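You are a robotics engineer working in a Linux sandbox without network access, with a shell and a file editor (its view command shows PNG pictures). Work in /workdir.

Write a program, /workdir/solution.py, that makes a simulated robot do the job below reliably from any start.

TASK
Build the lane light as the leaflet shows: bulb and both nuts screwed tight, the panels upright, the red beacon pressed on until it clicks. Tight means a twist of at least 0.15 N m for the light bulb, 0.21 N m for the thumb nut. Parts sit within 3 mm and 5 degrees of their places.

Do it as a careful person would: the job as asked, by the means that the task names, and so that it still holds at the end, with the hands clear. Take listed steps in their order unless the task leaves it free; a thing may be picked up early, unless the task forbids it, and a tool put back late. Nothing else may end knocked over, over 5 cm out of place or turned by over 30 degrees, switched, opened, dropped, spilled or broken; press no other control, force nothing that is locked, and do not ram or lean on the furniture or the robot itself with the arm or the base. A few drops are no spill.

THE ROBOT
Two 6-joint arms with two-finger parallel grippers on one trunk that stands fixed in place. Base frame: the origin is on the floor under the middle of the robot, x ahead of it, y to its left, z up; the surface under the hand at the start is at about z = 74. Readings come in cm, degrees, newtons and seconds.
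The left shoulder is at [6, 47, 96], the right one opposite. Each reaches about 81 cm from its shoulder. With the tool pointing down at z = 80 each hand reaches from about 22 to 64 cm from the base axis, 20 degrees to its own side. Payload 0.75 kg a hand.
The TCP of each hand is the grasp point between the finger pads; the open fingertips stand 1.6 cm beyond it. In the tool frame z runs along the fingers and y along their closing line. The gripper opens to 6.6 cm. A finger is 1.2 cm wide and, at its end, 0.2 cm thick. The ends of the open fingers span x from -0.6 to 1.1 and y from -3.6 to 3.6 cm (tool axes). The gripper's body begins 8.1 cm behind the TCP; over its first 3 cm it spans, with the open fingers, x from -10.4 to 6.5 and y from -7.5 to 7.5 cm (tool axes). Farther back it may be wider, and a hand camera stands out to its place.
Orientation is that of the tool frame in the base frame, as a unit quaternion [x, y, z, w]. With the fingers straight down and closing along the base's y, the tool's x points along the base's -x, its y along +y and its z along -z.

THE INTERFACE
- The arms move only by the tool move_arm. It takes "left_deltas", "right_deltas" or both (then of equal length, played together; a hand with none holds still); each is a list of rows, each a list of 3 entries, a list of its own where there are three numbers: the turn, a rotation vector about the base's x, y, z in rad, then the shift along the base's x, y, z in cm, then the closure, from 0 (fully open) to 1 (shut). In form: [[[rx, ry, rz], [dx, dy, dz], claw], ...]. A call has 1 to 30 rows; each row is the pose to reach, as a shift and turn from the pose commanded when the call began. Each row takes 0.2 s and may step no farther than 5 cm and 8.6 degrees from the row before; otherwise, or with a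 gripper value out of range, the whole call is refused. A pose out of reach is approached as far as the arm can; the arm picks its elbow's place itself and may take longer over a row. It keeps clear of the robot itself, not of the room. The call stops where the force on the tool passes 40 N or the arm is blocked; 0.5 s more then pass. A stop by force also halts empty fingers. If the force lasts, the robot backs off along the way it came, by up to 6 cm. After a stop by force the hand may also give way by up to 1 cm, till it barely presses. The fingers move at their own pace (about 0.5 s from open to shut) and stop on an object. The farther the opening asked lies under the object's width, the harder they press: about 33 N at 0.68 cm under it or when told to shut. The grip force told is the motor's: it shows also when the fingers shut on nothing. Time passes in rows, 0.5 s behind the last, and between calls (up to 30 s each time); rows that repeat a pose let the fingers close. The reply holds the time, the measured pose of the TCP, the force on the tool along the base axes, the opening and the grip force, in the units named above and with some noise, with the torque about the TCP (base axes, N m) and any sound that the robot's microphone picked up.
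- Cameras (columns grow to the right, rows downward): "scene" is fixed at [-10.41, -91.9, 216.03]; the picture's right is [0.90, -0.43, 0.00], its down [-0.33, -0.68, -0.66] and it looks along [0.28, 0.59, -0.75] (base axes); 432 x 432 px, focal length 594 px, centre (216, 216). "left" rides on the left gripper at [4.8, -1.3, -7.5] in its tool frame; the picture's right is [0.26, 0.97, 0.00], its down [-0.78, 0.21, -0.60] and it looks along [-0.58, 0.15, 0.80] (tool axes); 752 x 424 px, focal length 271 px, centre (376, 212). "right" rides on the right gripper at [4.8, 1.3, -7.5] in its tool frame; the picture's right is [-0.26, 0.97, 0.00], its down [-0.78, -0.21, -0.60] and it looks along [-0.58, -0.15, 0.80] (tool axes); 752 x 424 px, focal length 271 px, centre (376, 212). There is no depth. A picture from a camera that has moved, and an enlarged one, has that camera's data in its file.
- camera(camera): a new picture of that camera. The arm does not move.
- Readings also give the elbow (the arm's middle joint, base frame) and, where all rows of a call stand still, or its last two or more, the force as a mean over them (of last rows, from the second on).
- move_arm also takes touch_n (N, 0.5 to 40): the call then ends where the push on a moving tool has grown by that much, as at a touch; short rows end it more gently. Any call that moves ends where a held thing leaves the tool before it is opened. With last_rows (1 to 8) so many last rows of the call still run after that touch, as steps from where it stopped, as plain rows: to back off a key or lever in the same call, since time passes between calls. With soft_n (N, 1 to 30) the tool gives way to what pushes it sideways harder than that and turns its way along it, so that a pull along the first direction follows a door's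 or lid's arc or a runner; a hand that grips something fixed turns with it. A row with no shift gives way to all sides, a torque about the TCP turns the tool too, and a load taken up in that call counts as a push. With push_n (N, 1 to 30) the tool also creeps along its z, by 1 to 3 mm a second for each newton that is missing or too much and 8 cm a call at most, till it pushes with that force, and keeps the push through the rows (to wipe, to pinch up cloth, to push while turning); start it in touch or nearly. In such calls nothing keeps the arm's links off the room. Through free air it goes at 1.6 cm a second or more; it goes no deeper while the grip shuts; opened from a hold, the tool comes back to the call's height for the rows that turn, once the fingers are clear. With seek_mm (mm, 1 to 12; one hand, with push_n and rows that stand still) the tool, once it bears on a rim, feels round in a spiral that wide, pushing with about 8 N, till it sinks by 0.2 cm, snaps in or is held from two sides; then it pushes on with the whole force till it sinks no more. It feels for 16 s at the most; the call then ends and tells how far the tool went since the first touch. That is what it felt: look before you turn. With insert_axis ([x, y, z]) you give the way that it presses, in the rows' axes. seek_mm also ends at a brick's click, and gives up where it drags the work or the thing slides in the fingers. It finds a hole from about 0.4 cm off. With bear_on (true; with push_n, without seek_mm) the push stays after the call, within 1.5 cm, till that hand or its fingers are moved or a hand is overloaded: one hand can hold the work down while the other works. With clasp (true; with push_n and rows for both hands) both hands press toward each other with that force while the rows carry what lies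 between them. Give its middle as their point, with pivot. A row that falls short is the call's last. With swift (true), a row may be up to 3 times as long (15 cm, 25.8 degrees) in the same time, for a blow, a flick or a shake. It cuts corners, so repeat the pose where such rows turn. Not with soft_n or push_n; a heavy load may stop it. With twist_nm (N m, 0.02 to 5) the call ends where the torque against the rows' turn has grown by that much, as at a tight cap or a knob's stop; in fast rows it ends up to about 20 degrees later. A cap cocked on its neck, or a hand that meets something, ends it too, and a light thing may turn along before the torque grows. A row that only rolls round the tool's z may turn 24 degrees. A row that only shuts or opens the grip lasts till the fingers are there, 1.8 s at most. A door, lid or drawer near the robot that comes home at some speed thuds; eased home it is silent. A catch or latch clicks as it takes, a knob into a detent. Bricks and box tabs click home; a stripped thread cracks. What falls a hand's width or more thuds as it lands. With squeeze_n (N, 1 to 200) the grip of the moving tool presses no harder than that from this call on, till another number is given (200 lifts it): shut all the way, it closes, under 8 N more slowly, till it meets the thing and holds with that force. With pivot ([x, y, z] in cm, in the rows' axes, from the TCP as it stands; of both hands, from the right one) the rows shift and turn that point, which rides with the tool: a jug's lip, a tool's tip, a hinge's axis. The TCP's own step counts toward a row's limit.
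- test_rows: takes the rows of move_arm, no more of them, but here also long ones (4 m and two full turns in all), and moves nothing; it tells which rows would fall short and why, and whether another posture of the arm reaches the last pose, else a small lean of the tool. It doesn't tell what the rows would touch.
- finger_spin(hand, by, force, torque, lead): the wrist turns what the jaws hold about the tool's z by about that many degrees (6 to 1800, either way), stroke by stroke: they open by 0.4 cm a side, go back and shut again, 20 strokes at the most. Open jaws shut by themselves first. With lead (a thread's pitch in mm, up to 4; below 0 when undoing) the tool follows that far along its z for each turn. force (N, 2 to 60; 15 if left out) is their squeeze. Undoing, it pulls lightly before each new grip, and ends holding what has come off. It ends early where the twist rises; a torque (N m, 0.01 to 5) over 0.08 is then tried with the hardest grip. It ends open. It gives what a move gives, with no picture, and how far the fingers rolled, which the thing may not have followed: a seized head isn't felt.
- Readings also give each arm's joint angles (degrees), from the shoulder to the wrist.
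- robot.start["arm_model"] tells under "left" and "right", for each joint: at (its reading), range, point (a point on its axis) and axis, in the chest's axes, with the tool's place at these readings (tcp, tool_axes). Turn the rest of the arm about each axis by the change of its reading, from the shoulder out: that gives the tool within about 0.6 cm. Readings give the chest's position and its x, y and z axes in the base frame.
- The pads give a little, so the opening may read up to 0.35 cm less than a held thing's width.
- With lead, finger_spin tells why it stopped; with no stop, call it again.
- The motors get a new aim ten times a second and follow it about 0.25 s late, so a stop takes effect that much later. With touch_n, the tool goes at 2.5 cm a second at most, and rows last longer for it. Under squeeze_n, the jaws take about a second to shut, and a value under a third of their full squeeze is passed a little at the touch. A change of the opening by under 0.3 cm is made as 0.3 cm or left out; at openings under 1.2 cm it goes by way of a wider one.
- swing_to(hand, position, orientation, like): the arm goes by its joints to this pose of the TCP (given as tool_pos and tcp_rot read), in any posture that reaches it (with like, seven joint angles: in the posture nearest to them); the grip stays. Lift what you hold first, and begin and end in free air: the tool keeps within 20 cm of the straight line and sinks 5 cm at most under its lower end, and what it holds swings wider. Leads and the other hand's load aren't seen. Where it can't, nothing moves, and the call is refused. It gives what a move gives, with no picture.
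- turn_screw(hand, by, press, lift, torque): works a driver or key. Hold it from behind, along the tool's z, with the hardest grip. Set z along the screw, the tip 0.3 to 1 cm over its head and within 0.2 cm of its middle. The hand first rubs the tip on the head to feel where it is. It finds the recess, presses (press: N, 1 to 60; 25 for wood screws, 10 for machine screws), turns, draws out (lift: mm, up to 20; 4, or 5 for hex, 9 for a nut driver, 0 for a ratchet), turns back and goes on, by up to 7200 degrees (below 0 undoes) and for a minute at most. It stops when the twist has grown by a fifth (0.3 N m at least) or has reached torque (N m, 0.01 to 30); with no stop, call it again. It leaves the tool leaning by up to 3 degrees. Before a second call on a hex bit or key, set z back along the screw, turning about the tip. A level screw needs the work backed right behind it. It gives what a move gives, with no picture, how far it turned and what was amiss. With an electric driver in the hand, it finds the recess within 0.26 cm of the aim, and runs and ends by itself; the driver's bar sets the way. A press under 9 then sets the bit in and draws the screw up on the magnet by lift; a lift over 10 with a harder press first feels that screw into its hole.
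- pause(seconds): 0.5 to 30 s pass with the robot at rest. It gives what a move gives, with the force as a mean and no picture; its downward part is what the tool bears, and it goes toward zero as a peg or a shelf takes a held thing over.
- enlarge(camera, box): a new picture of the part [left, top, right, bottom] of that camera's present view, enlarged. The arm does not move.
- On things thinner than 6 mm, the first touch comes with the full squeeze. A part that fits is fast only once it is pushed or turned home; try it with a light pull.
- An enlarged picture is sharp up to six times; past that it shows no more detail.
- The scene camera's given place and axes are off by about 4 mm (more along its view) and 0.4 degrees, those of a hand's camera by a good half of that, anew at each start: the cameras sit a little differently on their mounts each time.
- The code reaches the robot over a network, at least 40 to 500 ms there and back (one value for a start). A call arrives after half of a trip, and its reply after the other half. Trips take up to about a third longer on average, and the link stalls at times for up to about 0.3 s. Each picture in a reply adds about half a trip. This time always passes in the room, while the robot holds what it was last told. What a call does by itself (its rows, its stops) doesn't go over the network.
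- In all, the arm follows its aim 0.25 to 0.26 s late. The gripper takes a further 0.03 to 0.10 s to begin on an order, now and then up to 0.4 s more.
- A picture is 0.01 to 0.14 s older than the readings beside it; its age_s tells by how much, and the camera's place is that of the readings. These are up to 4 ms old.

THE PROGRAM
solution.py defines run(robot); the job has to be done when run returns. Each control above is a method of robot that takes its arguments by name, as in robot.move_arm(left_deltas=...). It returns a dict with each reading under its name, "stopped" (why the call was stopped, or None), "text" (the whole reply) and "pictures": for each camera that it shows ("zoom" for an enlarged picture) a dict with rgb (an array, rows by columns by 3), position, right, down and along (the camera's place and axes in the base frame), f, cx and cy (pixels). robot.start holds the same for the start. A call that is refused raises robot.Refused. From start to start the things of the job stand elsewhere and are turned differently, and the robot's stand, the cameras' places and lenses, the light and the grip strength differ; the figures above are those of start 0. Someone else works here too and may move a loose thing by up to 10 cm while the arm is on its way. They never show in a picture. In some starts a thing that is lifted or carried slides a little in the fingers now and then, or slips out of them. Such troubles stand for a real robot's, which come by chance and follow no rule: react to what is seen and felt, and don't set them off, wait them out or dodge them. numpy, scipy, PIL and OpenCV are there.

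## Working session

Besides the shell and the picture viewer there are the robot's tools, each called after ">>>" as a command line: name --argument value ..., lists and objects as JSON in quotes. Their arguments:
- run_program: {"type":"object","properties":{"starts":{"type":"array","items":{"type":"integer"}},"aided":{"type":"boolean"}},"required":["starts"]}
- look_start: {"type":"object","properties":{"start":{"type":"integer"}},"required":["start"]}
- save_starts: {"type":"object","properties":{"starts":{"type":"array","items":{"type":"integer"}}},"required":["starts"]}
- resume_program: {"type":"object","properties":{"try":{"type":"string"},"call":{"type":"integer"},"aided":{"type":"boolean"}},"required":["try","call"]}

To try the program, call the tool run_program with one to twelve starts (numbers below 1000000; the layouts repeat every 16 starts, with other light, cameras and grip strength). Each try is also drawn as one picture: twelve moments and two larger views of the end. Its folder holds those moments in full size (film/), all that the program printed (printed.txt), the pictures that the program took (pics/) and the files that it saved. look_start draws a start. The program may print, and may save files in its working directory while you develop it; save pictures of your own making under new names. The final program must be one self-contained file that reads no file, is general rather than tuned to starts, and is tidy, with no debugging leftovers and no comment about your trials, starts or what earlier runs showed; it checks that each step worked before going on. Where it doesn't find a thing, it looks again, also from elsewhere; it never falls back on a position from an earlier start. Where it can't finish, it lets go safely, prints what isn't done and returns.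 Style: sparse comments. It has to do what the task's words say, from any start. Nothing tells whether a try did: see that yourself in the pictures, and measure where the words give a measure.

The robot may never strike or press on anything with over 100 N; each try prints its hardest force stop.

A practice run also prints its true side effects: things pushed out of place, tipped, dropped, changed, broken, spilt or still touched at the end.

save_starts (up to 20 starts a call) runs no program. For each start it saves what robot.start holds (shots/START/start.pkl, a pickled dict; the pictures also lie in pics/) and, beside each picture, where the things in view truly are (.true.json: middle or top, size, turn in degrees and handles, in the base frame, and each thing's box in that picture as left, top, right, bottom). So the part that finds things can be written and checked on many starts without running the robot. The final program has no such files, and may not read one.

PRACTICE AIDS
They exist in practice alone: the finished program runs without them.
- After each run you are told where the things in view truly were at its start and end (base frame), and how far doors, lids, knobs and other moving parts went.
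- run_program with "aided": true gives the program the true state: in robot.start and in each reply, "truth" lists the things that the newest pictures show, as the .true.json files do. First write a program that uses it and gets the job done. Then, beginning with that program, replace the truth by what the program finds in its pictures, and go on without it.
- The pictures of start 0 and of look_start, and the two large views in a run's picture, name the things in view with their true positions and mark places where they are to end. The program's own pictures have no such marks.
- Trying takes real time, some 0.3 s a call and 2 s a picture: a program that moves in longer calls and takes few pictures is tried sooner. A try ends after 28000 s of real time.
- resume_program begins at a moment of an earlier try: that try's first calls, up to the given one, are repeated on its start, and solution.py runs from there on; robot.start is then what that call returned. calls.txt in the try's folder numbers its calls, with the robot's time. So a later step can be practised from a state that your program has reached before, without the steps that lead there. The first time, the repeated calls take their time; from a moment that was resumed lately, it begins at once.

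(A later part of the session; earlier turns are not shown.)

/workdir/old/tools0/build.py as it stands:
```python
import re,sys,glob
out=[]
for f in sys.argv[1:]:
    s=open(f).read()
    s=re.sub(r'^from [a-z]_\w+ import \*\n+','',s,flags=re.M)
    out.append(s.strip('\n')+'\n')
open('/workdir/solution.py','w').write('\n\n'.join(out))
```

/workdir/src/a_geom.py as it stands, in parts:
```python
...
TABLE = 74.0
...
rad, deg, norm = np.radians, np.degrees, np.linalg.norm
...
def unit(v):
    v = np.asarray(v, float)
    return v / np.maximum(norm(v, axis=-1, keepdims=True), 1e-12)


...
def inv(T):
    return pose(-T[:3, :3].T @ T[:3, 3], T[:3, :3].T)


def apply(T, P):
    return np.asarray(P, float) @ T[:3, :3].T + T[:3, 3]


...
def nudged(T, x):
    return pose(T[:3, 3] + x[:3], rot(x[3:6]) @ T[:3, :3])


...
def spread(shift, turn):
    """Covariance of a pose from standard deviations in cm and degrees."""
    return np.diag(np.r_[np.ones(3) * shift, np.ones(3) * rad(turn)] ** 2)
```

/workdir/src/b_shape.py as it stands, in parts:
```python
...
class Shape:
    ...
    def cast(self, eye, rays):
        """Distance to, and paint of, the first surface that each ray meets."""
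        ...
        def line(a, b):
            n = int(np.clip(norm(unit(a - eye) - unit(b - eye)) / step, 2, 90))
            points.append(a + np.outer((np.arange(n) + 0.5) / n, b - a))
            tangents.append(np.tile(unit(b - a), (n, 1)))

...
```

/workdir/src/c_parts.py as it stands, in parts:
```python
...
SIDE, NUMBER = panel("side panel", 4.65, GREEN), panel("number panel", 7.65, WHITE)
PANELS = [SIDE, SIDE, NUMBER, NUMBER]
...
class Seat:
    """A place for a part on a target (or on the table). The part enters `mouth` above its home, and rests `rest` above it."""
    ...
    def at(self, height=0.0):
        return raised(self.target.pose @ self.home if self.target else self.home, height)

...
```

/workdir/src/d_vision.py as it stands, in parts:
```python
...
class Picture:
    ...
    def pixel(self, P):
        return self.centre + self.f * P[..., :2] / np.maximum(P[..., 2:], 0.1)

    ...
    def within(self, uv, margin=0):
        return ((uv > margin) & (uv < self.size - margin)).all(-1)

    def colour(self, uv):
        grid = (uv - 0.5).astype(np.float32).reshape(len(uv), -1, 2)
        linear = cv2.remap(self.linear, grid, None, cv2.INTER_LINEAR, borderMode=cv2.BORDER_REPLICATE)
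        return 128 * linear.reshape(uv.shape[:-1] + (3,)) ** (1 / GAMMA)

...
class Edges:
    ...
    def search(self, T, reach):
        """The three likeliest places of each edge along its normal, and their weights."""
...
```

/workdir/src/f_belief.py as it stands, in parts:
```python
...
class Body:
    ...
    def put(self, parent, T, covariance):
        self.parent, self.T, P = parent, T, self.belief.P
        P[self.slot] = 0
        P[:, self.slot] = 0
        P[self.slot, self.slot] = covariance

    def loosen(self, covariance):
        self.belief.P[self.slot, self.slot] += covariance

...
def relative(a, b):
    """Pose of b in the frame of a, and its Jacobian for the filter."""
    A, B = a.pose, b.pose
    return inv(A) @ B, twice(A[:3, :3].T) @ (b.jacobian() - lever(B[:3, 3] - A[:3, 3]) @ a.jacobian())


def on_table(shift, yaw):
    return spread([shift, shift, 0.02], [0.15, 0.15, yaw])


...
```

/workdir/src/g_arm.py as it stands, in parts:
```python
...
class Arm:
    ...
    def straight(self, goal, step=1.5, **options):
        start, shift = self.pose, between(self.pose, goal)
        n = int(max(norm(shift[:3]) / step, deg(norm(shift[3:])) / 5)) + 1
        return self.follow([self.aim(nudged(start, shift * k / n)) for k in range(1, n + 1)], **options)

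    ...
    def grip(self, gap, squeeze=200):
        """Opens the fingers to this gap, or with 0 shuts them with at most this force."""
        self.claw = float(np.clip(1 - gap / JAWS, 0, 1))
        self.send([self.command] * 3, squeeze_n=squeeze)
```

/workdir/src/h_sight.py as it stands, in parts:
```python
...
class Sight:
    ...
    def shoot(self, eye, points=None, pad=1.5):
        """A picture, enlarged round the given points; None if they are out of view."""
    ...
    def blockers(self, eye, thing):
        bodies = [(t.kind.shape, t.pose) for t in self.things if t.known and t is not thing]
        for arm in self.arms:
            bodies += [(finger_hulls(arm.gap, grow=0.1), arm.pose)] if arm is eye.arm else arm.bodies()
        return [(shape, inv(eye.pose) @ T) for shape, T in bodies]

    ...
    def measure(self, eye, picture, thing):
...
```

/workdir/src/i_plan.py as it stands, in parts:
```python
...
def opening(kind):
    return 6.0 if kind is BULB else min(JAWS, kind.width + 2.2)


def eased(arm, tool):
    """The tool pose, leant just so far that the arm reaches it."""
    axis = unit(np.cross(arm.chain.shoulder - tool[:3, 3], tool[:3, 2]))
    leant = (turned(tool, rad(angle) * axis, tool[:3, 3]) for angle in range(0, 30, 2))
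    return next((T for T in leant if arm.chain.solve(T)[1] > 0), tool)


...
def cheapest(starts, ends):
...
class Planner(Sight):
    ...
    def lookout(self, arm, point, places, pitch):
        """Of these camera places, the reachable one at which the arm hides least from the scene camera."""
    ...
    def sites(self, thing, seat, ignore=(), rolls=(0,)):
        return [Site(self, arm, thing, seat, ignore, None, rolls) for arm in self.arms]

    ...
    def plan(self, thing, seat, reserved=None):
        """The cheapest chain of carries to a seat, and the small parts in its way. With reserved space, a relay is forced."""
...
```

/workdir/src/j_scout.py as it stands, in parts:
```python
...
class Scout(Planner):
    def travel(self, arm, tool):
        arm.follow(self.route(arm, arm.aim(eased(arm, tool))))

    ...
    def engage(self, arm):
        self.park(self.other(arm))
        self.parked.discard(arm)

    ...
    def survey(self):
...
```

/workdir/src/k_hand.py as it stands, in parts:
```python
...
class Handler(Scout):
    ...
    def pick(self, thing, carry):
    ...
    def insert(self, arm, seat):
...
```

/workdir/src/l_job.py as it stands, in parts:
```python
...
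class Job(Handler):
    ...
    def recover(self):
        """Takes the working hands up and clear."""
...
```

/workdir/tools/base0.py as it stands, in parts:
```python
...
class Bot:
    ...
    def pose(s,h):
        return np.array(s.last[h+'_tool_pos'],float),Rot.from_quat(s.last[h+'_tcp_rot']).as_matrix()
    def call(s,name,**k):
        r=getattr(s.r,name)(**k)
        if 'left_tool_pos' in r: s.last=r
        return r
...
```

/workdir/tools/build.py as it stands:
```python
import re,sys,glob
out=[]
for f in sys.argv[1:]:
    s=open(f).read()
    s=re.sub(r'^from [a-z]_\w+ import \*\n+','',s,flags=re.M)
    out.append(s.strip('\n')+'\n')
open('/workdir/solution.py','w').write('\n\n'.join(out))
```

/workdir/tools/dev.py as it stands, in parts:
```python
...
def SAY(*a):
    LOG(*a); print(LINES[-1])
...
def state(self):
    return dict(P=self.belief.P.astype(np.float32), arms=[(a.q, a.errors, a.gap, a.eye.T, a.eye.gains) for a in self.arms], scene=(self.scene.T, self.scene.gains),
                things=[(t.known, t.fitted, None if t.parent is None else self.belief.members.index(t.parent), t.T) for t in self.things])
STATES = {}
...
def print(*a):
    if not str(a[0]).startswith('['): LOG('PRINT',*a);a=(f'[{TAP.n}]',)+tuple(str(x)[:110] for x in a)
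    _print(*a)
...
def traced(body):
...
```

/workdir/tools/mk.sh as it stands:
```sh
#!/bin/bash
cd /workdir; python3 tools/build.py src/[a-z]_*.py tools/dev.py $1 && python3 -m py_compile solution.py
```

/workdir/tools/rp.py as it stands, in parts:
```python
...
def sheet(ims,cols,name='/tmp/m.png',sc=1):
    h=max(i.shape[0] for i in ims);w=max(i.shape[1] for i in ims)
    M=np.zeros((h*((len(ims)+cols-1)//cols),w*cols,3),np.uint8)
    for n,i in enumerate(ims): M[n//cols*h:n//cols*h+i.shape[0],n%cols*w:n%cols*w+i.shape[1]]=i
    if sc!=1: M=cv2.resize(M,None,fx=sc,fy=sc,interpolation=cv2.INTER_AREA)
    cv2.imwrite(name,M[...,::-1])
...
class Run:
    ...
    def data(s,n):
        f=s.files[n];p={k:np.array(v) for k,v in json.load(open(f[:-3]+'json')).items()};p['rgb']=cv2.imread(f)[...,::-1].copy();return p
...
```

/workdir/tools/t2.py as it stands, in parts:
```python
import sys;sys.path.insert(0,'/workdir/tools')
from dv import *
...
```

View /tmp/m.png

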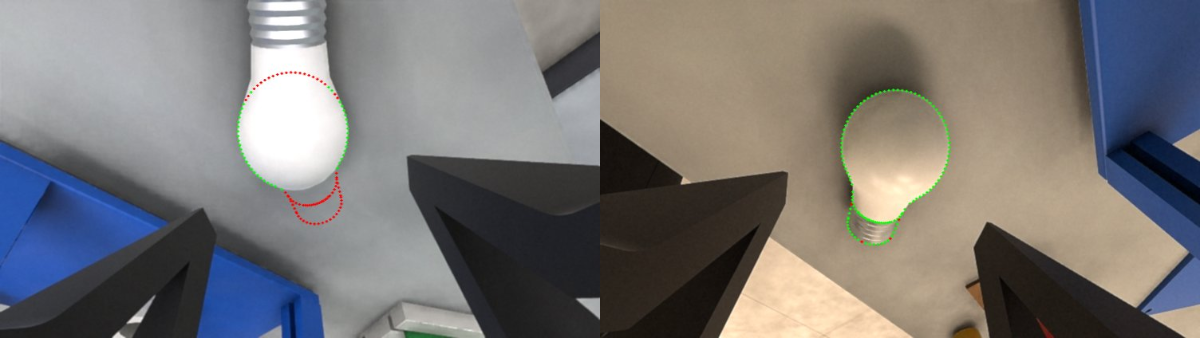

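```bash
cd /workdir && cat > tools/t_drop.py <<'E'
def DROP(j,arm,rng,h,side=2.,tilt=4):
    thing=arm.held
    arm.straight(eased(arm,nudged(arm.pose,np.r_[rng.normal(0,side,2),h,rad(rng.normal(0,tilt,3))])))
    arm.held=None;thing.put(None,thing.pose,on_table(3,30));thing.known=False;arm.grip(opening(thing.kind))
def VIEWS(j,thing,pad):
    point=np.r_[thing.pose[:2,3],TABLE+2];x,y=point[:2];arm=j.arms[int(y<0)];ns=[]
    for back,outs in ((3,10),(10,16)),((14,20),(0,-10)):
        tool=j.lookout(arm,point,[(min(x,52)-b,y+arm.side*o,z) for b in back for o in outs for z in (108,115)],22)
        if tool is None: continue
        j.engage(arm);arm.claw=0;j.travel(arm,tool)
        for eye,pts in (arm.eye,None),(j.scene,point[None]):
            p=j.shoot(eye,pts,pad);j.measure(eye,p,j.lamp);STATES[p.n]=state(j);ns.append(p.n)
    SAY('VIEWS',j.things.index(thing),ns)
def body(robot):
    j=Job(robot);j.survey();rng=np.random.default_rng(int(abs(robot.start['left_tool_pos'][0])*1000))
    for thing in j.nuts[0],j.beacon,j.nuts[1],j.panels[3-rng.integers(2)],j.panels[rng.integers(2)]:
        try:
            carry=min((j.plan(thing,s)[0] for s in j.seats[thing.kind]),key=price)[0] if thing is not j.beacon else cheapest(*[j.sites(thing,Seat(None,thing.pose))]*2)
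            j.pick(thing,carry)
            if thing.kind in PANELS: DROP(j,carry.arm,rng,rng.uniform(8,11))
            else: DROP(j,carry.arm,rng,rng.uniform(3,8),.5,14)
            VIEWS(j,thing,24 if thing.kind in PANELS else 14)
        except Trouble as e: SAY(e);j.recover()
run=traced(body)
E
tools/mk.sh tools/t_drop.py
```

```text
(no output)
```

>>> run_program --starts '[0,2,3,4,5,7,8,9,10,13]' --aided true

```text
start 0: the program ran to its end; ended at 187 s after 116 calls; force stops 0; side effects: none; picture: runs/030_start0/film.png
truly, at the start (base frame, cm): side panel middle [34.2, 38.7, 79.9], turned -53.0 degrees; number panel middle [41.4, 44.1, 79.9], turned -53.0 degrees; side panel middle [37.8, 41.4, 79.9], turned -53.0 degrees; number panel middle [45.0, 46.8, 79.9], turned -53.0 degrees; lamp roof middle [56.2, -8.2, 75.2], turned 134.0 degrees; light bulb middle [58.8, 18.1, 75.9], turned -13.0 degrees; thumb nut middle [39.4, -7.3, 74.7], turned 132.0 degrees; thumb nut middle [32.7, 27.3, 74.7], turned 72.0 degrees; red beacon middle [47.1, -25.9, 76.4], turned 114.0 degrees; bulb holder middle [33.0, 0.0, 75.0], turned -90.0 degrees; panel rack middle [39.8, 42.9, 75.0], turned -53.0 degrees
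truly, at the end (base frame, cm): side panel middle [30.2, 35.3, 75.4], turned -45.0 degrees; number panel middle [45.2, 41.1, 79.7], turned -53.0 degrees; side panel middle [37.8, 41.4, 79.9], turned -53.0 degrees; number panel middle [45.6, 47.3, 79.9], turned -53.0 degrees; lamp roof middle [56.2, -8.2, 75.2], turned 134.0 degrees; light bulb middle [58.8, 18.1, 75.9], turned -13.0 degrees; thumb nut middle [47.6, 6.9, 75.1], turned -117.0 degrees; thumb nut middle [31.0, 20.4, 74.7], turned 75.0 degrees; red beacon middle [42.4, -10.8, 76.4], turned -139.0 degrees; panel rack middle [39.8, 42.9, 75.0], turned -53.0 degrees
[31] the thumb nut is not where it was
[52] VIEWS 4 [48, 49, 51, 52]
[74] VIEWS 7 [70, 71, 73, 74]
[95] VIEWS 10 [91, 92, 94, 95]
[116] VIEWS 8 [111, 112, 115, 116]

start 2: the program ran to its end; ended at 251 s after 129 calls; force stops 0; side effects: none; picture: runs/030_start2/film.png
truly, at the start (base frame, cm): side panel middle [53.4, 29.4, 79.9], turned -55.0 degrees; number panel middle [60.8, 34.6, 79.9], turned -55.0 degrees; side panel middle [57.1, 32.0, 79.9], turned -55.0 degrees; number panel middle [64.5, 37.1, 79.9], turned -55.0 degrees; lamp roof middle [53.9, -19.7, 75.2], turned 178.0 degrees; light bulb middle [30.2, -3.7, 75.9], turned -150.0 degrees; thumb nut middle [38.4, 1.1, 74.7], turned -171.0 degrees; thumb nut middle [32.5, -20.1, 74.7], turned -26.0 degrees; red beacon middle [50.6, -36.3, 76.4], turned -171.0 degrees; bulb holder middle [38.0, -10.0, 75.0], turned -90.0 degrees
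truly, at the end (base frame, cm): side panel middle [50.7, 26.7, 75.8], turned -52.0 degrees; number panel middle [60.0, 31.7, 80.3], turned -55.0 degrees; side panel middle [56.9, 31.9, 79.9], turned -55.0 degrees; number panel middle [64.4, 37.1, 79.9], turned -55.0 degrees; lamp roof middle [54.0, -19.7, 75.2], turned 178.0 degrees; light bulb middle [30.2, -3.7, 75.9], turned -150.0 degrees; thumb nut middle [42.6, 7.0, 74.7], turned -123.0 degrees; thumb nut middle [40.8, -19.1, 74.7], turned -29.0 degrees; red beacon middle [52.7, -24.5, 77.1], turned 166.0 degrees; bulb holder middle [38.0, -10.0, 75.0], turned -90.0 degrees; panel rack middle [59.1, 33.4, 75.0], turned -55.0 degrees
[50] VIEWS 6 [46, 47, 49, 50]
[68] VIEWS 4 [64, 65, 67, 68]
[89] VIEWS 7 [85, 86, 88, 89]
[109] VIEWS 10 [105, 106, 108, 109]
[129] VIEWS 8 [125, 126, 128, 129]

start 3: the program ran to its end; ended at 179 s after 131 calls; force stops 0; side effects: light beacon on the floor; picture: runs/030_start3/film.png
truly, at the start (base frame, cm): side panel middle [46.9, 25.7, 79.9], turned -113.0 degrees; number panel middle [55.2, 22.2, 79.9], turned -113.0 degrees; side panel middle [51.1, 23.9, 79.9], turned -113.0 degrees; number panel middle [59.4, 20.4, 79.9], turned -113.0 degrees; lamp roof middle [65.7, -32.9, 75.2], turned 90.0 degrees; light bulb middle [31.5, 1.1, 75.9], turned -161.0 degrees; thumb nut middle [35.0, -12.4, 74.7], turned 23.0 degrees; thumb nut middle [51.7, -39.4, 74.7], turned 82.0 degrees; red beacon middle [35.7, -34.9, 76.4], turned 12.0 degrees; bulb holder middle [33.0, -25.0, 75.0], turned -90.0 degrees; panel rack middle [53.4, 23.0, 75.0], turned -113.0 degrees
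truly, at the end (base frame, cm): side panel middle [46.7, 25.8, 79.9], turned -113.0 degrees; number panel middle [55.2, 21.4, 78.5], turned -113.0 degrees; side panel middle [48.3, 27.2, 81.3], turned -114.0 degrees; number panel middle [60.0, 20.2, 79.9], turned -113.0 degrees; lamp roof middle [65.7, -32.9, 75.2], turned 90.0 degrees; light bulb middle [31.5, 1.1, 75.9], turned -161.0 degrees; thumb nut middle [15.3, 7.7, 5.3], turned 35.0 degrees; thumb nut middle [53.0, -56.5, 75.3], turned 3.0 degrees; bulb holder middle [33.0, -25.0, 75.0], turned -90.0 degrees; panel rack middle [53.4, 23.0, 75.0], turned -113.0 degrees
[52] VIEWS 6 [48, 49, 51, 52]
[72] VIEWS 4 [68, 69, 71, 72]
[92] VIEWS 7 [88, 89, 91, 92]
[113] VIEWS 10 [109, 110, 112, 113]
[131] VIEWS 9 [127, 128, 130, 131]

start 4: the program ran to its end; ended at 231 s after 137 calls; force stops 0; side effects: light beacon on the floor; light nut0 is still touched; picture: runs/030_start4/film.png
truly, at the start (base frame, cm): side panel middle [37.2, 34.1, 79.9], turned -90.0 degrees; number panel middle [46.2, 34.1, 79.9], turned -90.0 degrees; side panel middle [41.7, 34.1, 79.9], turned -90.0 degrees; number panel middle [50.7, 34.0, 79.9], turned -90.0 degrees; lamp roof middle [51.6, -18.8, 75.2], turned -130.0 degrees; light bulb middle [30.1, 8.1, 75.9], turned -173.0 degrees; thumb nut middle [28.6, -2.0, 74.7], turned -127.0 degrees; thumb nut middle [42.8, -38.4, 74.7], turned -152.0 degrees; red beacon middle [30.6, -25.4, 76.4], turned -10.0 degrees; bulb holder middle [33.0, -10.0, 75.0], turned -90.0 degrees; panel rack middle [44.2, 34.1, 75.0], turned -90.0 degrees
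truly, at the end (base frame, cm): side panel middle [36.9, 34.2, 79.9], turned -90.0 degrees; number panel middle [45.0, 34.8, 76.2], turned -90.0 degrees; side panel middle [45.7, 25.4, 76.0], turned 180.0 degrees; number panel middle [51.1, 34.1, 79.9], turned -90.0 degrees; lamp roof middle [51.6, -18.8, 75.2], turned -130.0 degrees; light bulb middle [30.1, 8.1, 75.9], turned -173.0 degrees; thumb nut middle [68.0, -40.5, 75.3], turned 150.0 degrees; panel rack middle [43.9, 34.2, 75.0], turned -90.0 degrees
[53] VIEWS 6 [49, 50, 52, 53]
[73] VIEWS 4 [69, 70, 72, 73]
[95] VIEWS 7 [90, 91, 94, 95]
[118] VIEWS 10 [114, 115, 117, 118]
[137] VIEWS 9 [133, 134, 136, 137]

start 5: the program ran to its end; ended at 178 s after 118 calls; force stops 0; side effects: none; picture: runs/030_start5/film.png
truly, at the start (base frame, cm): side panel middle [36.8, 36.5, 79.9], turned -93.0 degrees; number panel middle [45.8, 36.1, 79.9], turned -93.0 degrees; side panel middle [41.3, 36.3, 79.9], turned -93.0 degrees; number panel middle [50.3, 35.9, 79.9], turned -93.0 degrees; lamp roof middle [64.9, -10.4, 75.2], turned -87.0 degrees; light bulb middle [36.1, 17.9, 75.9], turned 25.0 degrees; thumb nut middle [33.0, 9.3, 74.7], turned -164.0 degrees; thumb nut middle [50.6, -21.4, 74.7], turned -153.0 degrees; red beacon middle [49.5, -3.3, 76.4], turned 88.0 degrees; bulb holder middle [38.0, -5.0, 75.0], turned -90.0 degrees; panel rack middle [43.8, 36.2, 75.0], turned -93.0 degrees
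truly, at the end (base frame, cm): side panel middle [36.8, 36.5, 79.9], turned -93.0 degrees; number panel middle [43.1, 42.4, 81.1], turned -93.0 degrees; side panel middle [41.0, 36.4, 79.9], turned -93.0 degrees; number panel middle [50.3, 35.9, 79.9], turned -93.0 degrees; lamp roof middle [64.9, -10.4, 75.2], turned -87.0 degrees; light bulb middle [36.1, 17.9, 75.9], turned 25.0 degrees; thumb nut middle [39.6, 9.4, 74.7], turned 97.0 degrees; thumb nut middle [31.5, -26.5, 75.3], turned 20.0 degrees; panel rack middle [43.8, 36.2, 75.0], turned -93.0 degrees
[51] VIEWS 6 [47, 48, 50, 51]
[72] VIEWS 4 [68, 69, 71, 72]
[93] VIEWS 7 [89, 90, 92, 93]
[115] VIEWS 10 [111, 112, 114, 115]
[117] the side panel is not where it was

start 7: the program ran to its end; ended at 227 s after 131 calls; force stops 0; side effects: none; picture: runs/030_start7/film.png
truly, at the start (base frame, cm): side panel middle [36.1, 50.4, 79.9], turned -113.0 degrees; number panel middle [44.4, 46.9, 79.9], turned -113.0 degrees; side panel middle [40.3, 48.7, 79.9], turned -113.0 degrees; number panel middle [48.6, 45.2, 79.9], turned -113.0 degrees; lamp roof middle [51.2, -0.7, 75.2], turned 16.0 degrees; light bulb middle [52.3, 24.3, 75.9], turned -123.0 degrees; thumb nut middle [29.7, 28.8, 74.7], turned 26.0 degrees; thumb nut middle [38.9, -25.5, 74.7], turned 83.0 degrees; red beacon middle [50.0, -14.6, 76.4], turned -86.0 degrees; panel rack middle [42.6, 47.7, 75.0], turned -113.0 degrees; five dollar bundle middle [42.5, -71.1, 77.8], turned 0.0 degrees; twenty dollar bundle middle [42.5, -74.9, 77.8], turned 0.0 degrees; one dollar bundle middle [42.5, -78.7, 77.8], turned 0.0 degrees; ten dollar bundle middle [42.5, -82.5, 77.8], turned 0.0 degrees
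truly, at the end (base frame, cm): side panel middle [32.1, 52.4, 75.5], turned -113.0 degrees; number panel middle [44.3, 46.9, 79.0], turned -113.0 degrees; side panel middle [40.1, 48.8, 79.9], turned -113.0 degrees; number panel middle [49.0, 45.0, 79.9], turned -113.0 degrees; lamp roof middle [51.2, -0.7, 75.2], turned 16.0 degrees; light bulb middle [52.3, 24.3, 75.9], turned -123.0 degrees; thumb nut middle [31.1, 29.5, 74.7], turned -152.0 degrees; thumb nut middle [31.9, -17.2, 75.3], turned -62.0 degrees; panel rack middle [42.6, 47.7, 75.0], turned -113.0 degrees
[48] VIEWS 6 [44, 45, 47, 48]
[69] VIEWS 4 [65, 66, 68, 69]
[91] VIEWS 7 [86, 87, 90, 91]
[111] VIEWS 10 [107, 108, 110, 111]
[131] VIEWS 8 [127, 128, 130, 131]

start 8: the program ran to its end; ended at 235 s after 146 calls; force stops 0; side effects: none; picture: runs/030_start8/film.png
truly, at the start (base frame, cm): side panel middle [35.8, 38.6, 79.9], turned -105.0 degrees; number panel middle [44.5, 36.2, 79.9], turned -105.0 degrees; side panel middle [40.1, 37.4, 79.9], turned -105.0 degrees; number panel middle [48.8, 35.0, 79.9], turned -105.0 degrees; lamp roof middle [51.5, -14.2, 75.2], turned 88.0 degrees; light bulb middle [38.8, -14.9, 75.9], turned -104.0 degrees; thumb nut middle [35.8, -24.3, 74.7], turned -47.0 degrees; thumb nut middle [32.3, 0.6, 74.7], turned -73.0 degrees; red beacon middle [34.0, -38.6, 76.4], turned -52.0 degrees; bulb holder middle [28.0, -10.0, 75.0], turned -90.0 degrees; panel rack middle [42.5, 36.7, 75.0], turned -105.0 degrees
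truly, at the end (base frame, cm): side panel middle [35.5, 38.6, 80.0], turned -105.0 degrees; number panel middle [44.3, 36.2, 79.9], turned -105.0 degrees; side panel middle [37.2, 37.3, 81.0], turned -105.0 degrees; number panel middle [48.8, 28.6, 76.2], turned -105.0 degrees; lamp roof middle [51.6, -14.2, 75.2], turned 89.0 degrees; light bulb middle [38.8, -14.9, 75.9], turned -104.0 degrees; thumb nut middle [43.8, -20.2, 74.8], turned 17.0 degrees; thumb nut middle [33.2, 3.2, 75.3], turned 170.0 degrees; red beacon middle [31.3, -47.2, 76.5], turned 22.0 degrees; panel rack middle [42.5, 36.7, 75.0], turned -105.0 degrees; bulb holder middle [28.0, -10.0, 75.0], turned -90.0 degrees
[60] VIEWS 6 [56, 57, 59, 60]
[82] VIEWS 4 [78, 79, 81, 82]
[103] VIEWS 7 [99, 100, 102, 103]
[127] VIEWS 11 [123, 124, 126, 127]
[146] VIEWS 9 [142, 143, 145, 146]

start 9: the program ran to its end; ended at 213 s after 128 calls; force stops 0; side effects: none; picture: runs/030_start9/film.png
truly, at the start (base frame, cm): side panel middle [43.6, 42.3, 79.9], turned -121.0 degrees; number panel middle [51.3, 37.7, 79.9], turned -121.0 degrees; side panel middle [47.5, 40.0, 79.9], turned -121.0 degrees; number panel middle [55.2, 35.3, 79.9], turned -121.0 degrees; lamp roof middle [53.7, -11.8, 75.2], turned -72.0 degrees; light bulb middle [31.4, -12.5, 75.9], turned -95.0 degrees; thumb nut middle [32.5, -22.8, 74.7], turned -52.0 degrees; thumb nut middle [34.4, 12.1, 74.7], turned -28.0 degrees; red beacon middle [40.0, -19.5, 76.4], turned 97.0 degrees; bulb holder middle [38.0, -5.0, 75.0], turned -90.0 degrees; panel rack middle [49.6, 38.7, 75.0], turned -121.0 degrees
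truly, at the end (base frame, cm): side panel middle [43.5, 40.9, 79.9], turned -121.0 degrees; number panel middle [51.2, 39.5, 80.0], turned -121.0 degrees; side panel middle [47.3, 40.1, 79.9], turned -121.0 degrees; number panel middle [55.1, 35.4, 79.9], turned -121.0 degrees; lamp roof middle [53.7, -11.8, 75.2], turned -72.0 degrees; light bulb middle [31.4, -12.5, 75.9], turned -95.0 degrees; thumb nut middle [34.0, -27.0, 75.3], turned 148.0 degrees; thumb nut middle [40.8, 6.8, 74.7], turned 148.0 degrees; panel rack middle [49.6, 38.7, 75.0], turned -121.0 degrees
[42] the thumb nut slipped out of the fingers
[65] VIEWS 4 [61, 62, 64, 65]
[85] VIEWS 7 [81, 82, 84, 85]
[107] VIEWS 10 [103, 104, 106, 107]
[128] VIEWS 8 [124, 125, 127, 128]

start 10: the program ran to its end; ended at 191 s after 135 calls; force stops 0; side effects: none; picture: runs/030_start10/film.png
truly, at the start (base frame, cm): side panel middle [48.8, 34.4, 79.9], turned -97.0 degrees; number panel middle [57.7, 33.4, 79.9], turned -97.0 degrees; side panel middle [53.2, 33.9, 79.9], turned -97.0 degrees; number panel middle [62.2, 32.8, 79.9], turned -97.0 degrees; lamp roof middle [52.7, -10.3, 75.2], turned -80.0 degrees; light bulb middle [37.8, -19.7, 75.9], turned -178.0 degrees; thumb nut middle [37.4, 7.2, 74.7], turned 4.0 degrees; thumb nut middle [24.9, -8.6, 74.7], turned -74.0 degrees; red beacon middle [56.7, -29.4, 76.4], turned -31.0 degrees; bulb holder middle [33.0, -5.0, 75.0], turned -90.0 degrees
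truly, at the end (base frame, cm): side panel middle [48.5, 34.4, 80.0], turned -97.0 degrees; number panel middle [57.5, 33.4, 79.9], turned -97.0 degrees; side panel middle [51.8, 34.3, 80.3], turned -97.0 degrees; number panel middle [63.5, 33.2, 76.2], turned -97.0 degrees; lamp roof middle [52.7, -10.3, 75.2], turned -80.0 degrees; light bulb middle [37.8, -19.7, 75.9], turned -178.0 degrees; thumb nut middle [32.2, -3.1, 74.7], turned -43.0 degrees; red beacon middle [48.7, -39.3, 76.5], turned 8.0 degrees; panel rack middle [55.7, 33.6, 75.0], turned -97.0 degrees
[50] no free way for the arm
[74] VIEWS 4 [70, 71, 73, 74]
[95] VIEWS 7 [91, 92, 94, 95]
[115] VIEWS 11 [111, 112, 114, 115]
[135] VIEWS 9 [131, 132, 134, 135]

start 13: the program ran to its end; ended at 150 s after 96 calls; force stops 0; side effects: none; picture: runs/030_start13/film.png
truly, at the start (base frame, cm): side panel middle [40.8, 25.1, 79.9], turned -73.0 degrees; number panel middle [49.4, 27.7, 79.9], turned -73.0 degrees; side panel middle [45.1, 26.4, 79.9], turned -73.0 degrees; number panel middle [53.7, 29.0, 79.9], turned -73.0 degrees; lamp roof middle [48.9, -20.3, 75.2], turned -78.0 degrees; light bulb middle [30.5, 9.1, 75.9], turned 146.0 degrees; thumb nut middle [23.9, -26.0, 74.7], turned 112.0 degrees; thumb nut middle [25.0, -33.3, 74.7], turned 106.0 degrees; red beacon middle [33.8, -30.7, 76.4], turned -69.0 degrees; bulb holder middle [28.0, -15.0, 75.0], turned -90.0 degrees; panel rack middle [47.5, 27.1, 75.0], turned -73.0 degrees
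truly, at the end (base frame, cm): 
[48] no free way for the arm
[69] VIEWS 4 [64, 65, 68, 69]
[72] the thumb nut is not where it was
[93] VIEWS 10 [88, 89, 92, 93]
[95] the side panel is not where it was
```

```bash
cd /workdir && cat > tools/cases.py <<'E'
import sys;sys.path.insert(0,'/workdir/tools')
from rp import *
import re
def cases(run='030'):
    out=[]
    for d in sorted(glob.glob(f'/workdir/runs/{run}_start*'),key=lambda d:int(d.split('start')[-1])):
        s=d.split('start')[-1]
        for l in open(d+'/log.txt'):
            m=re.search(r'VIEWS (\d+) (\[.*\])',l)
            if m: out.append((f'{run}/{s}',int(m[1]),eval(m[2])))
    return out
RUNS={}
def get(name):
    if name not in RUNS: RUNS[name]=Run(name)
    return RUNS[name]
E
cat > /tmp/a.py <<'E'
import sys;sys.path.insert(0,'/workdir/tools')
from cases import *
ims=[]
for name,k,ns in cases():
    if k<8: continue
    R=get(name);n=ns[2];im=R.data(n)['rgb'][:300,150:600].copy()
    im=np.clip(im*150./np.percentile(im,80),0,255).astype(np.uint8)
    cv2.putText(im,f'{name} {k}',(4,20),0,.7,(255,0,255),2);ims.append(im)
sheet(ims,5,sc=.8)
E
python3 /tmp/a.py
```

```text
(no output)
```

View /tmp/m.png

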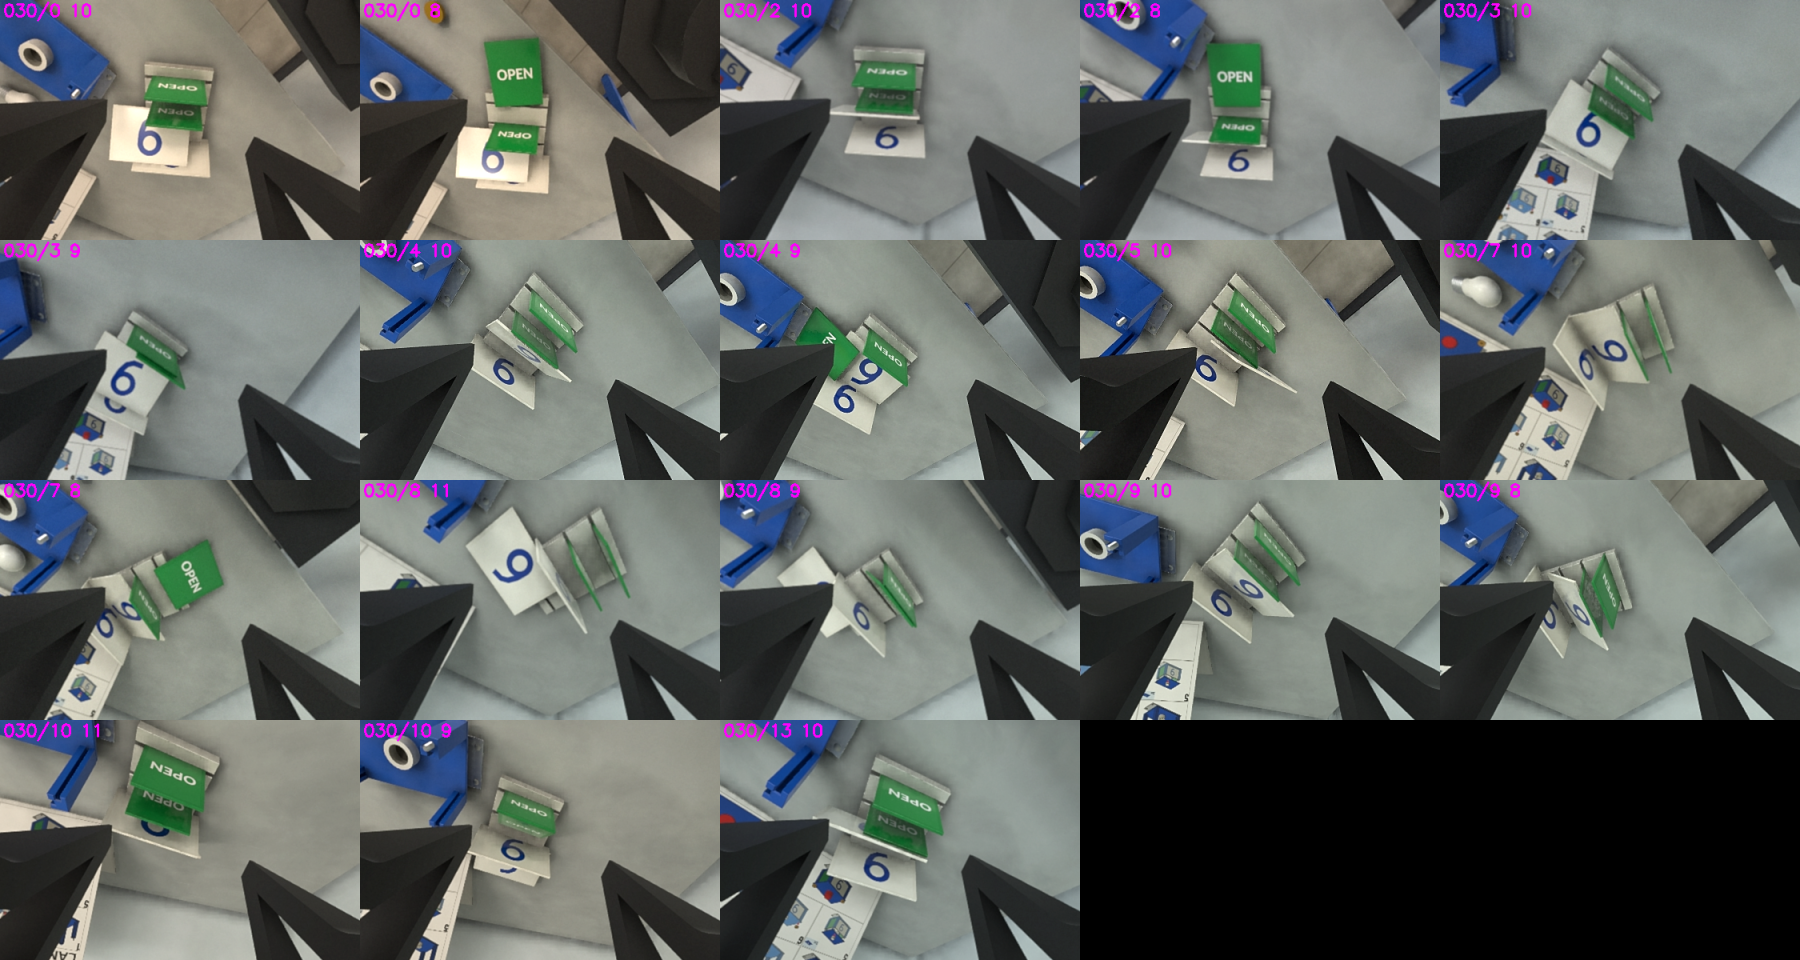

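```bash
cd /workdir
cat > /tmp/a.py <<'E'
import sys;sys.path.insert(0,'/workdir/tools')
from cases import *
ims=[]
for name,k,ns in cases():
    if k>=8: continue
    R=get(name);n=ns[3];j,eye,p=R.at(n)
    tr=[t for t in R.calls[n][3]['truth']] if isinstance(R.calls[n][3]['truth'],list) else R.calls[n][3]['truth']
    if not ims: print(str(tr)[:700])
    im=R.data(n)['rgb'].copy();cv2.putText(im,f'{name} {k}',(4,20),0,.8,(255,0,255),2);ims.append(im)
sheet(ims,7,sc=.62,name='/tmp/a.png')
out=[]
for name,k,ns in cases():
    R=get(name)
    for n in ns:
        j,eye,p=R.at(n)
        for t in j.panels:
            if not t.known: continue
            T=relative(eye,t)[0];h=t.kind.shape.halves[0,0];e=inv(T)[:3,3];s=-np.sign(e[1])
            X,Z=np.meshgrid(np.arange(-8,8,.1)*s,np.arange(11.4,-.6,-.1));P=apply(T,np.stack([X,0*X-.2*s,Z],-1))
            Q=P[20:100:8,40:120:8].reshape(-1,3)
            vis=((cast(j.blockers(eye,t),unit(Q))[0]>norm(Q,axis=1))&p.within(p.pixel(Q))).mean()
            q=abs(unit(e)[1])*p.f/norm(e)
            if vis>.99: out.append((q,t.kind is SIDE,np.clip(p.colour(p.pixel(P))*1.2,0,255).astype(np.uint8)))
out.sort(key=lambda o:-o[0])
a=[o for o in out if o[1]][:8];b=[o for o in out if not o[1]][:8];print([round(o[0]) for o in a+b])
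sheet([o[2] for o in a+b],8,sc=1.4);pickle.dump((a,b),open('/tmp/prints.pkl','wb'))
E
python3 /tmp/a.py
```

```text
[{'name': 'side panel', 'centre': [34.2, 38.7, 79.9], 'size': [9.3, 0.4, 10.9], 'yaw': -53.0, 'tilt': 3, 'foot_top_z': [74.5, 85.4]}, {'name': 'number panel', 'centre': [41.4, 44.1, 79.9], 'size': [15.3, 0.4, 10.9], 'yaw': -53.0, 'tilt': 3, 'foot_top_z': [74.5, 85.4]}, {'name': 'side panel', 'centre': [37.8, 41.4, 79.9], 'size': [9.3, 0.4, 10.9], 'yaw': -53.0, 'tilt': 3, 'foot_top_z': [74.5, 85.4]}, {'name': 'number panel', 'centre': [45.0, 46.8, 79.9], 'size': [15.3, 0.4, 10.9], 'yaw': -53.0, 'tilt': 3, 'foot_top_z': [74.5, 85.4]}, {'name': 'lamp roof', 'centre': [56.2, -8.2, 75.2], 'size': [19.4, 13.4, 2.4], 'yaw': 134.0, 'tilt': 0, 'foot_top_z': [74.0, 76.4]}, {'name': 'light bulb', 'cent
[5, 5, 5, 5, 4, 4, 3, 3, 5, 5, 5, 5, 4, 4, 4, 4]
```

View /tmp/a.png

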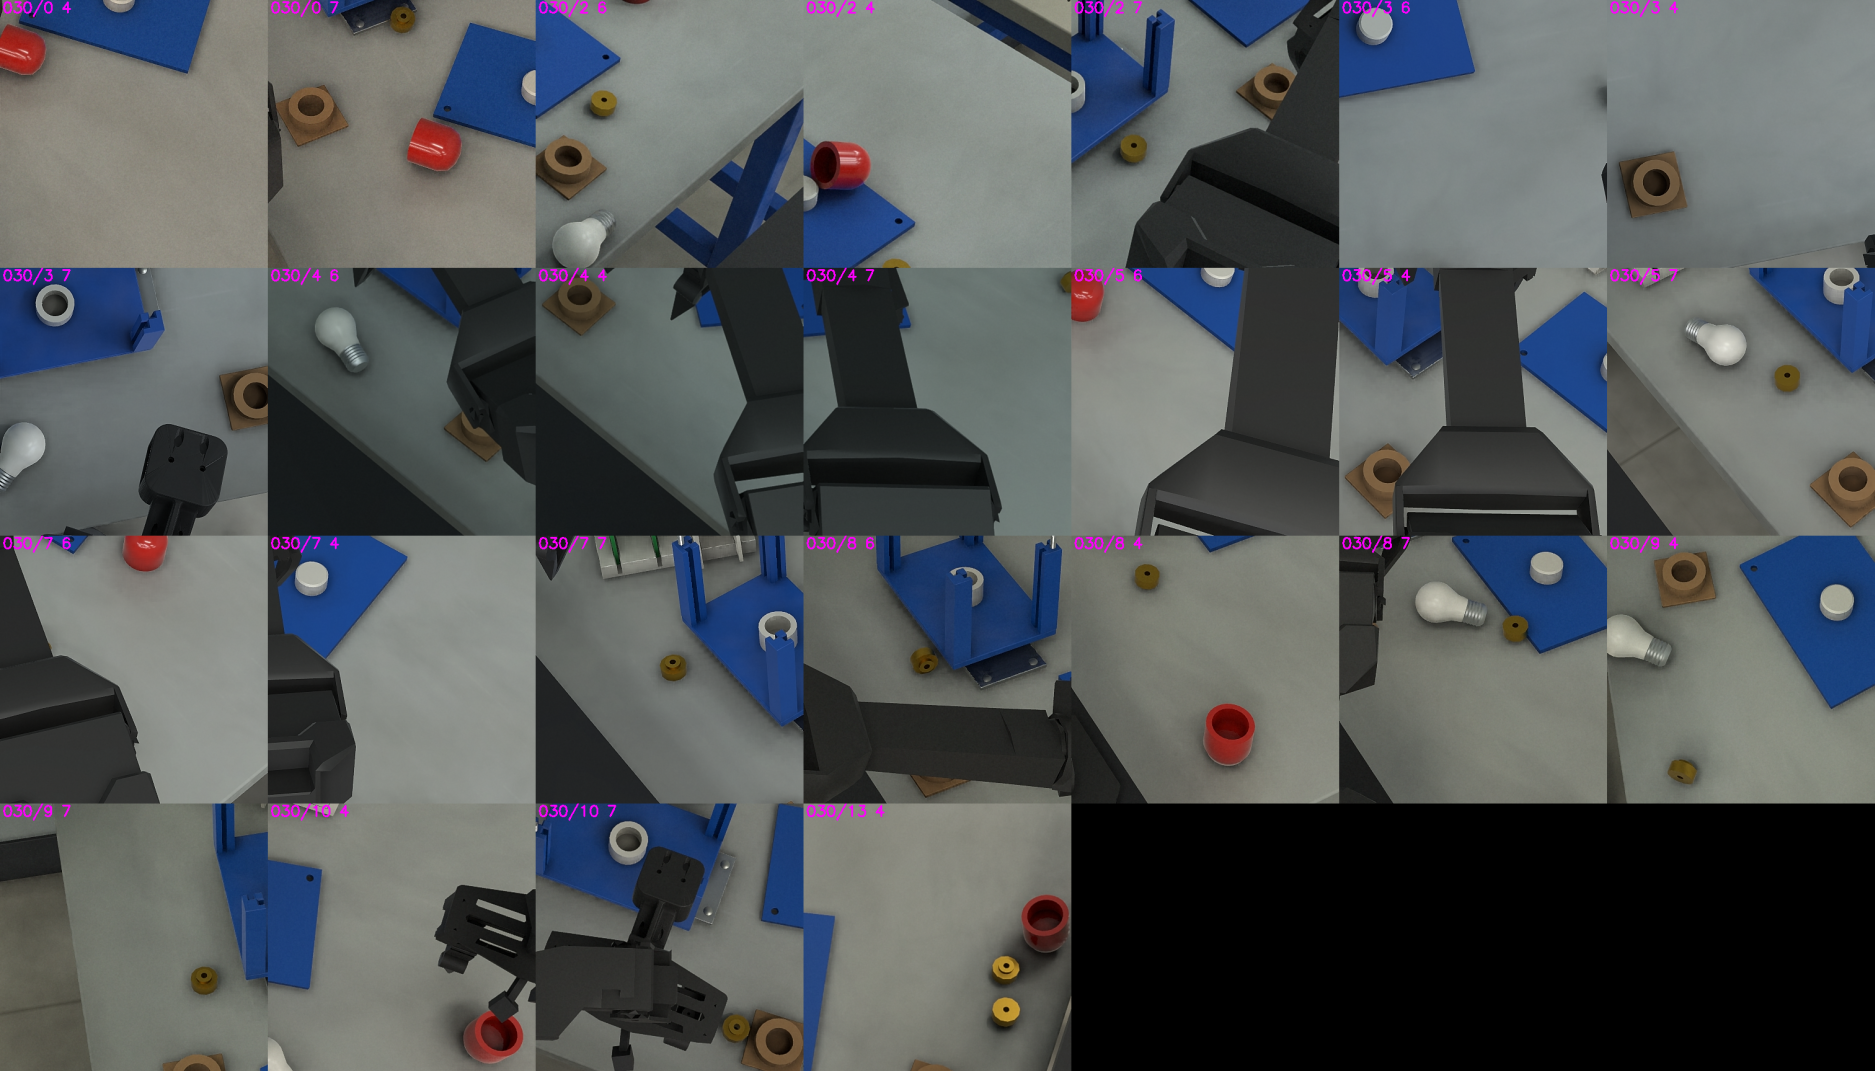

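View /tmp/m.png

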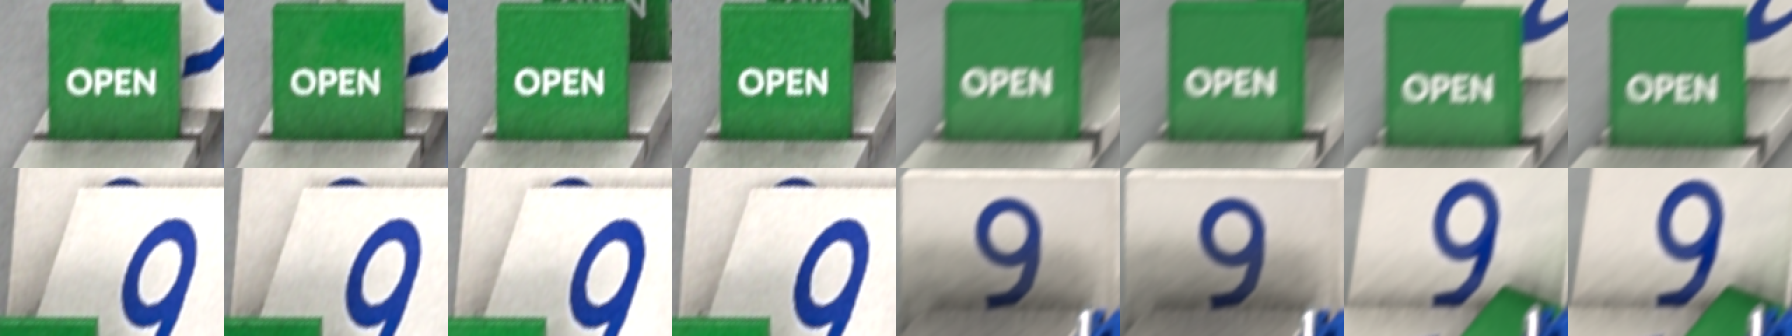

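```bash
cd /workdir && cat > /tmp/a.py <<'E'
import sys;sys.path.insert(0,'/workdir/tools')
from cases import *
best={}
for s in (0,2,3,4,7,8,9,10):
    R=get(f'030/{s}')
    n=[n for n in R.files if R.calls[n][1]=='enlarge' and R.calls[n][2]['camera']=='scene'][1]
    ns=[n]+[m for nm,k,v in cases() if nm==f'030/{s}' and k>=10 for m in v]
    for n in ns:
        j,eye,p=R.at(n)
        if n<20: j=R.at(min(k for k in R.states if k>20))[0];eye=j.scene
        for t in j.panels:
            if not t.known: continue
            t.loosen(spread(.3,3));f=j.measure(eye,p,t)
            if f.share<.85 or f.count<40: continue
            T=f.T;e=inv(T)[:3,3];sg=-np.sign(e[1])
            X,Z=np.meshgrid((np.arange(-100,100)+.5)*.04*sg,10.9-(np.arange(272)+.5)*.04);P=apply(T,np.stack([X,0*X-.2*sg,Z],-1))
            Q=P[30:235:10,30:170:10].reshape(-1,3)
            vis=((cast(j.blockers(eye,t),unit(Q))[0]>norm(Q,axis=1))&p.within(p.pixel(Q))).mean()
            q=abs(unit(e)[1])*p.f/norm(e)
            if vis>.9: best.setdefault(t.kind.name,[]).append((q,sg,np.clip(p.colour(p.pixel(P))*1.2,0,255).astype(np.uint8)))
ims=[]
for k,v in best.items():
    v.sort(key=lambda o:-o[0]);print(k,[(round(o[0],1),o[1]) for o in v])
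    for o in v[:2]:
        im=cv2.resize(o[2],None,fx=2,fy=2)
        for x in range(-3,4): cv2.line(im,(200+50*x,0),(200+50*x,544),(255,0,0) if x==0 else (255,160,160),1)
        for z in range(1,11): y=int((10.9-z)*50);cv2.line(im,(0,y),(400,y),(255,0,0) if z==5 else (255,160,160),1)
        ims.append(im)
sheet(ims,4);pickle.dump(best,open('/tmp/prints.pkl','wb'))
E
python3 /tmp/a.py
```

```text
side panel [(np.float64(6.1), np.float64(1.0)), (np.float64(0.8), np.float64(1.0)), (np.float64(0.8), np.float64(1.0)), (np.float64(0.6), np.float64(1.0)), (np.float64(0.6), np.float64(1.0)), (np.float64(0.4), np.float64(1.0)), (np.float64(0.2), np.float64(-1.0)), (np.float64(0.1), np.float64(1.0)), (np.float64(0.1), np.float64(-1.0)), (np.float64(0.1), np.float64(-1.0))]
number panel [(np.float64(4.0), np.float64(1.0)), (np.float64(4.0), np.float64(1.0)), (np.float64(2.9), np.float64(1.0)), (np.float64(2.8), np.float64(1.0)), (np.float64(2.4), np.float64(1.0)), (np.float64(2.4), np.float64(1.0)), (np.float64(2.3), np.float64(1.0)), (np.float64(2.3), np.float64(1.0)), (np.float64(2.2), np.float64(-1.0)), (np.float64(2.2), np.float64(-1.0)), (np.float64(1.0), np.float64(1.0)), (np.float64(1.0), np.float64(1.0)), (np.float64(0.8), np.float64(1.0)), (np.float64(0.8), np.float64(1.0)), (np.float64(0.7), np.float64(1.0)), (np.float64(0.6), np.float64(1.0)), (np.float64(0.4), np.float64(1.0)), (np.float64(0.4), np.float64(1.0))]
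```

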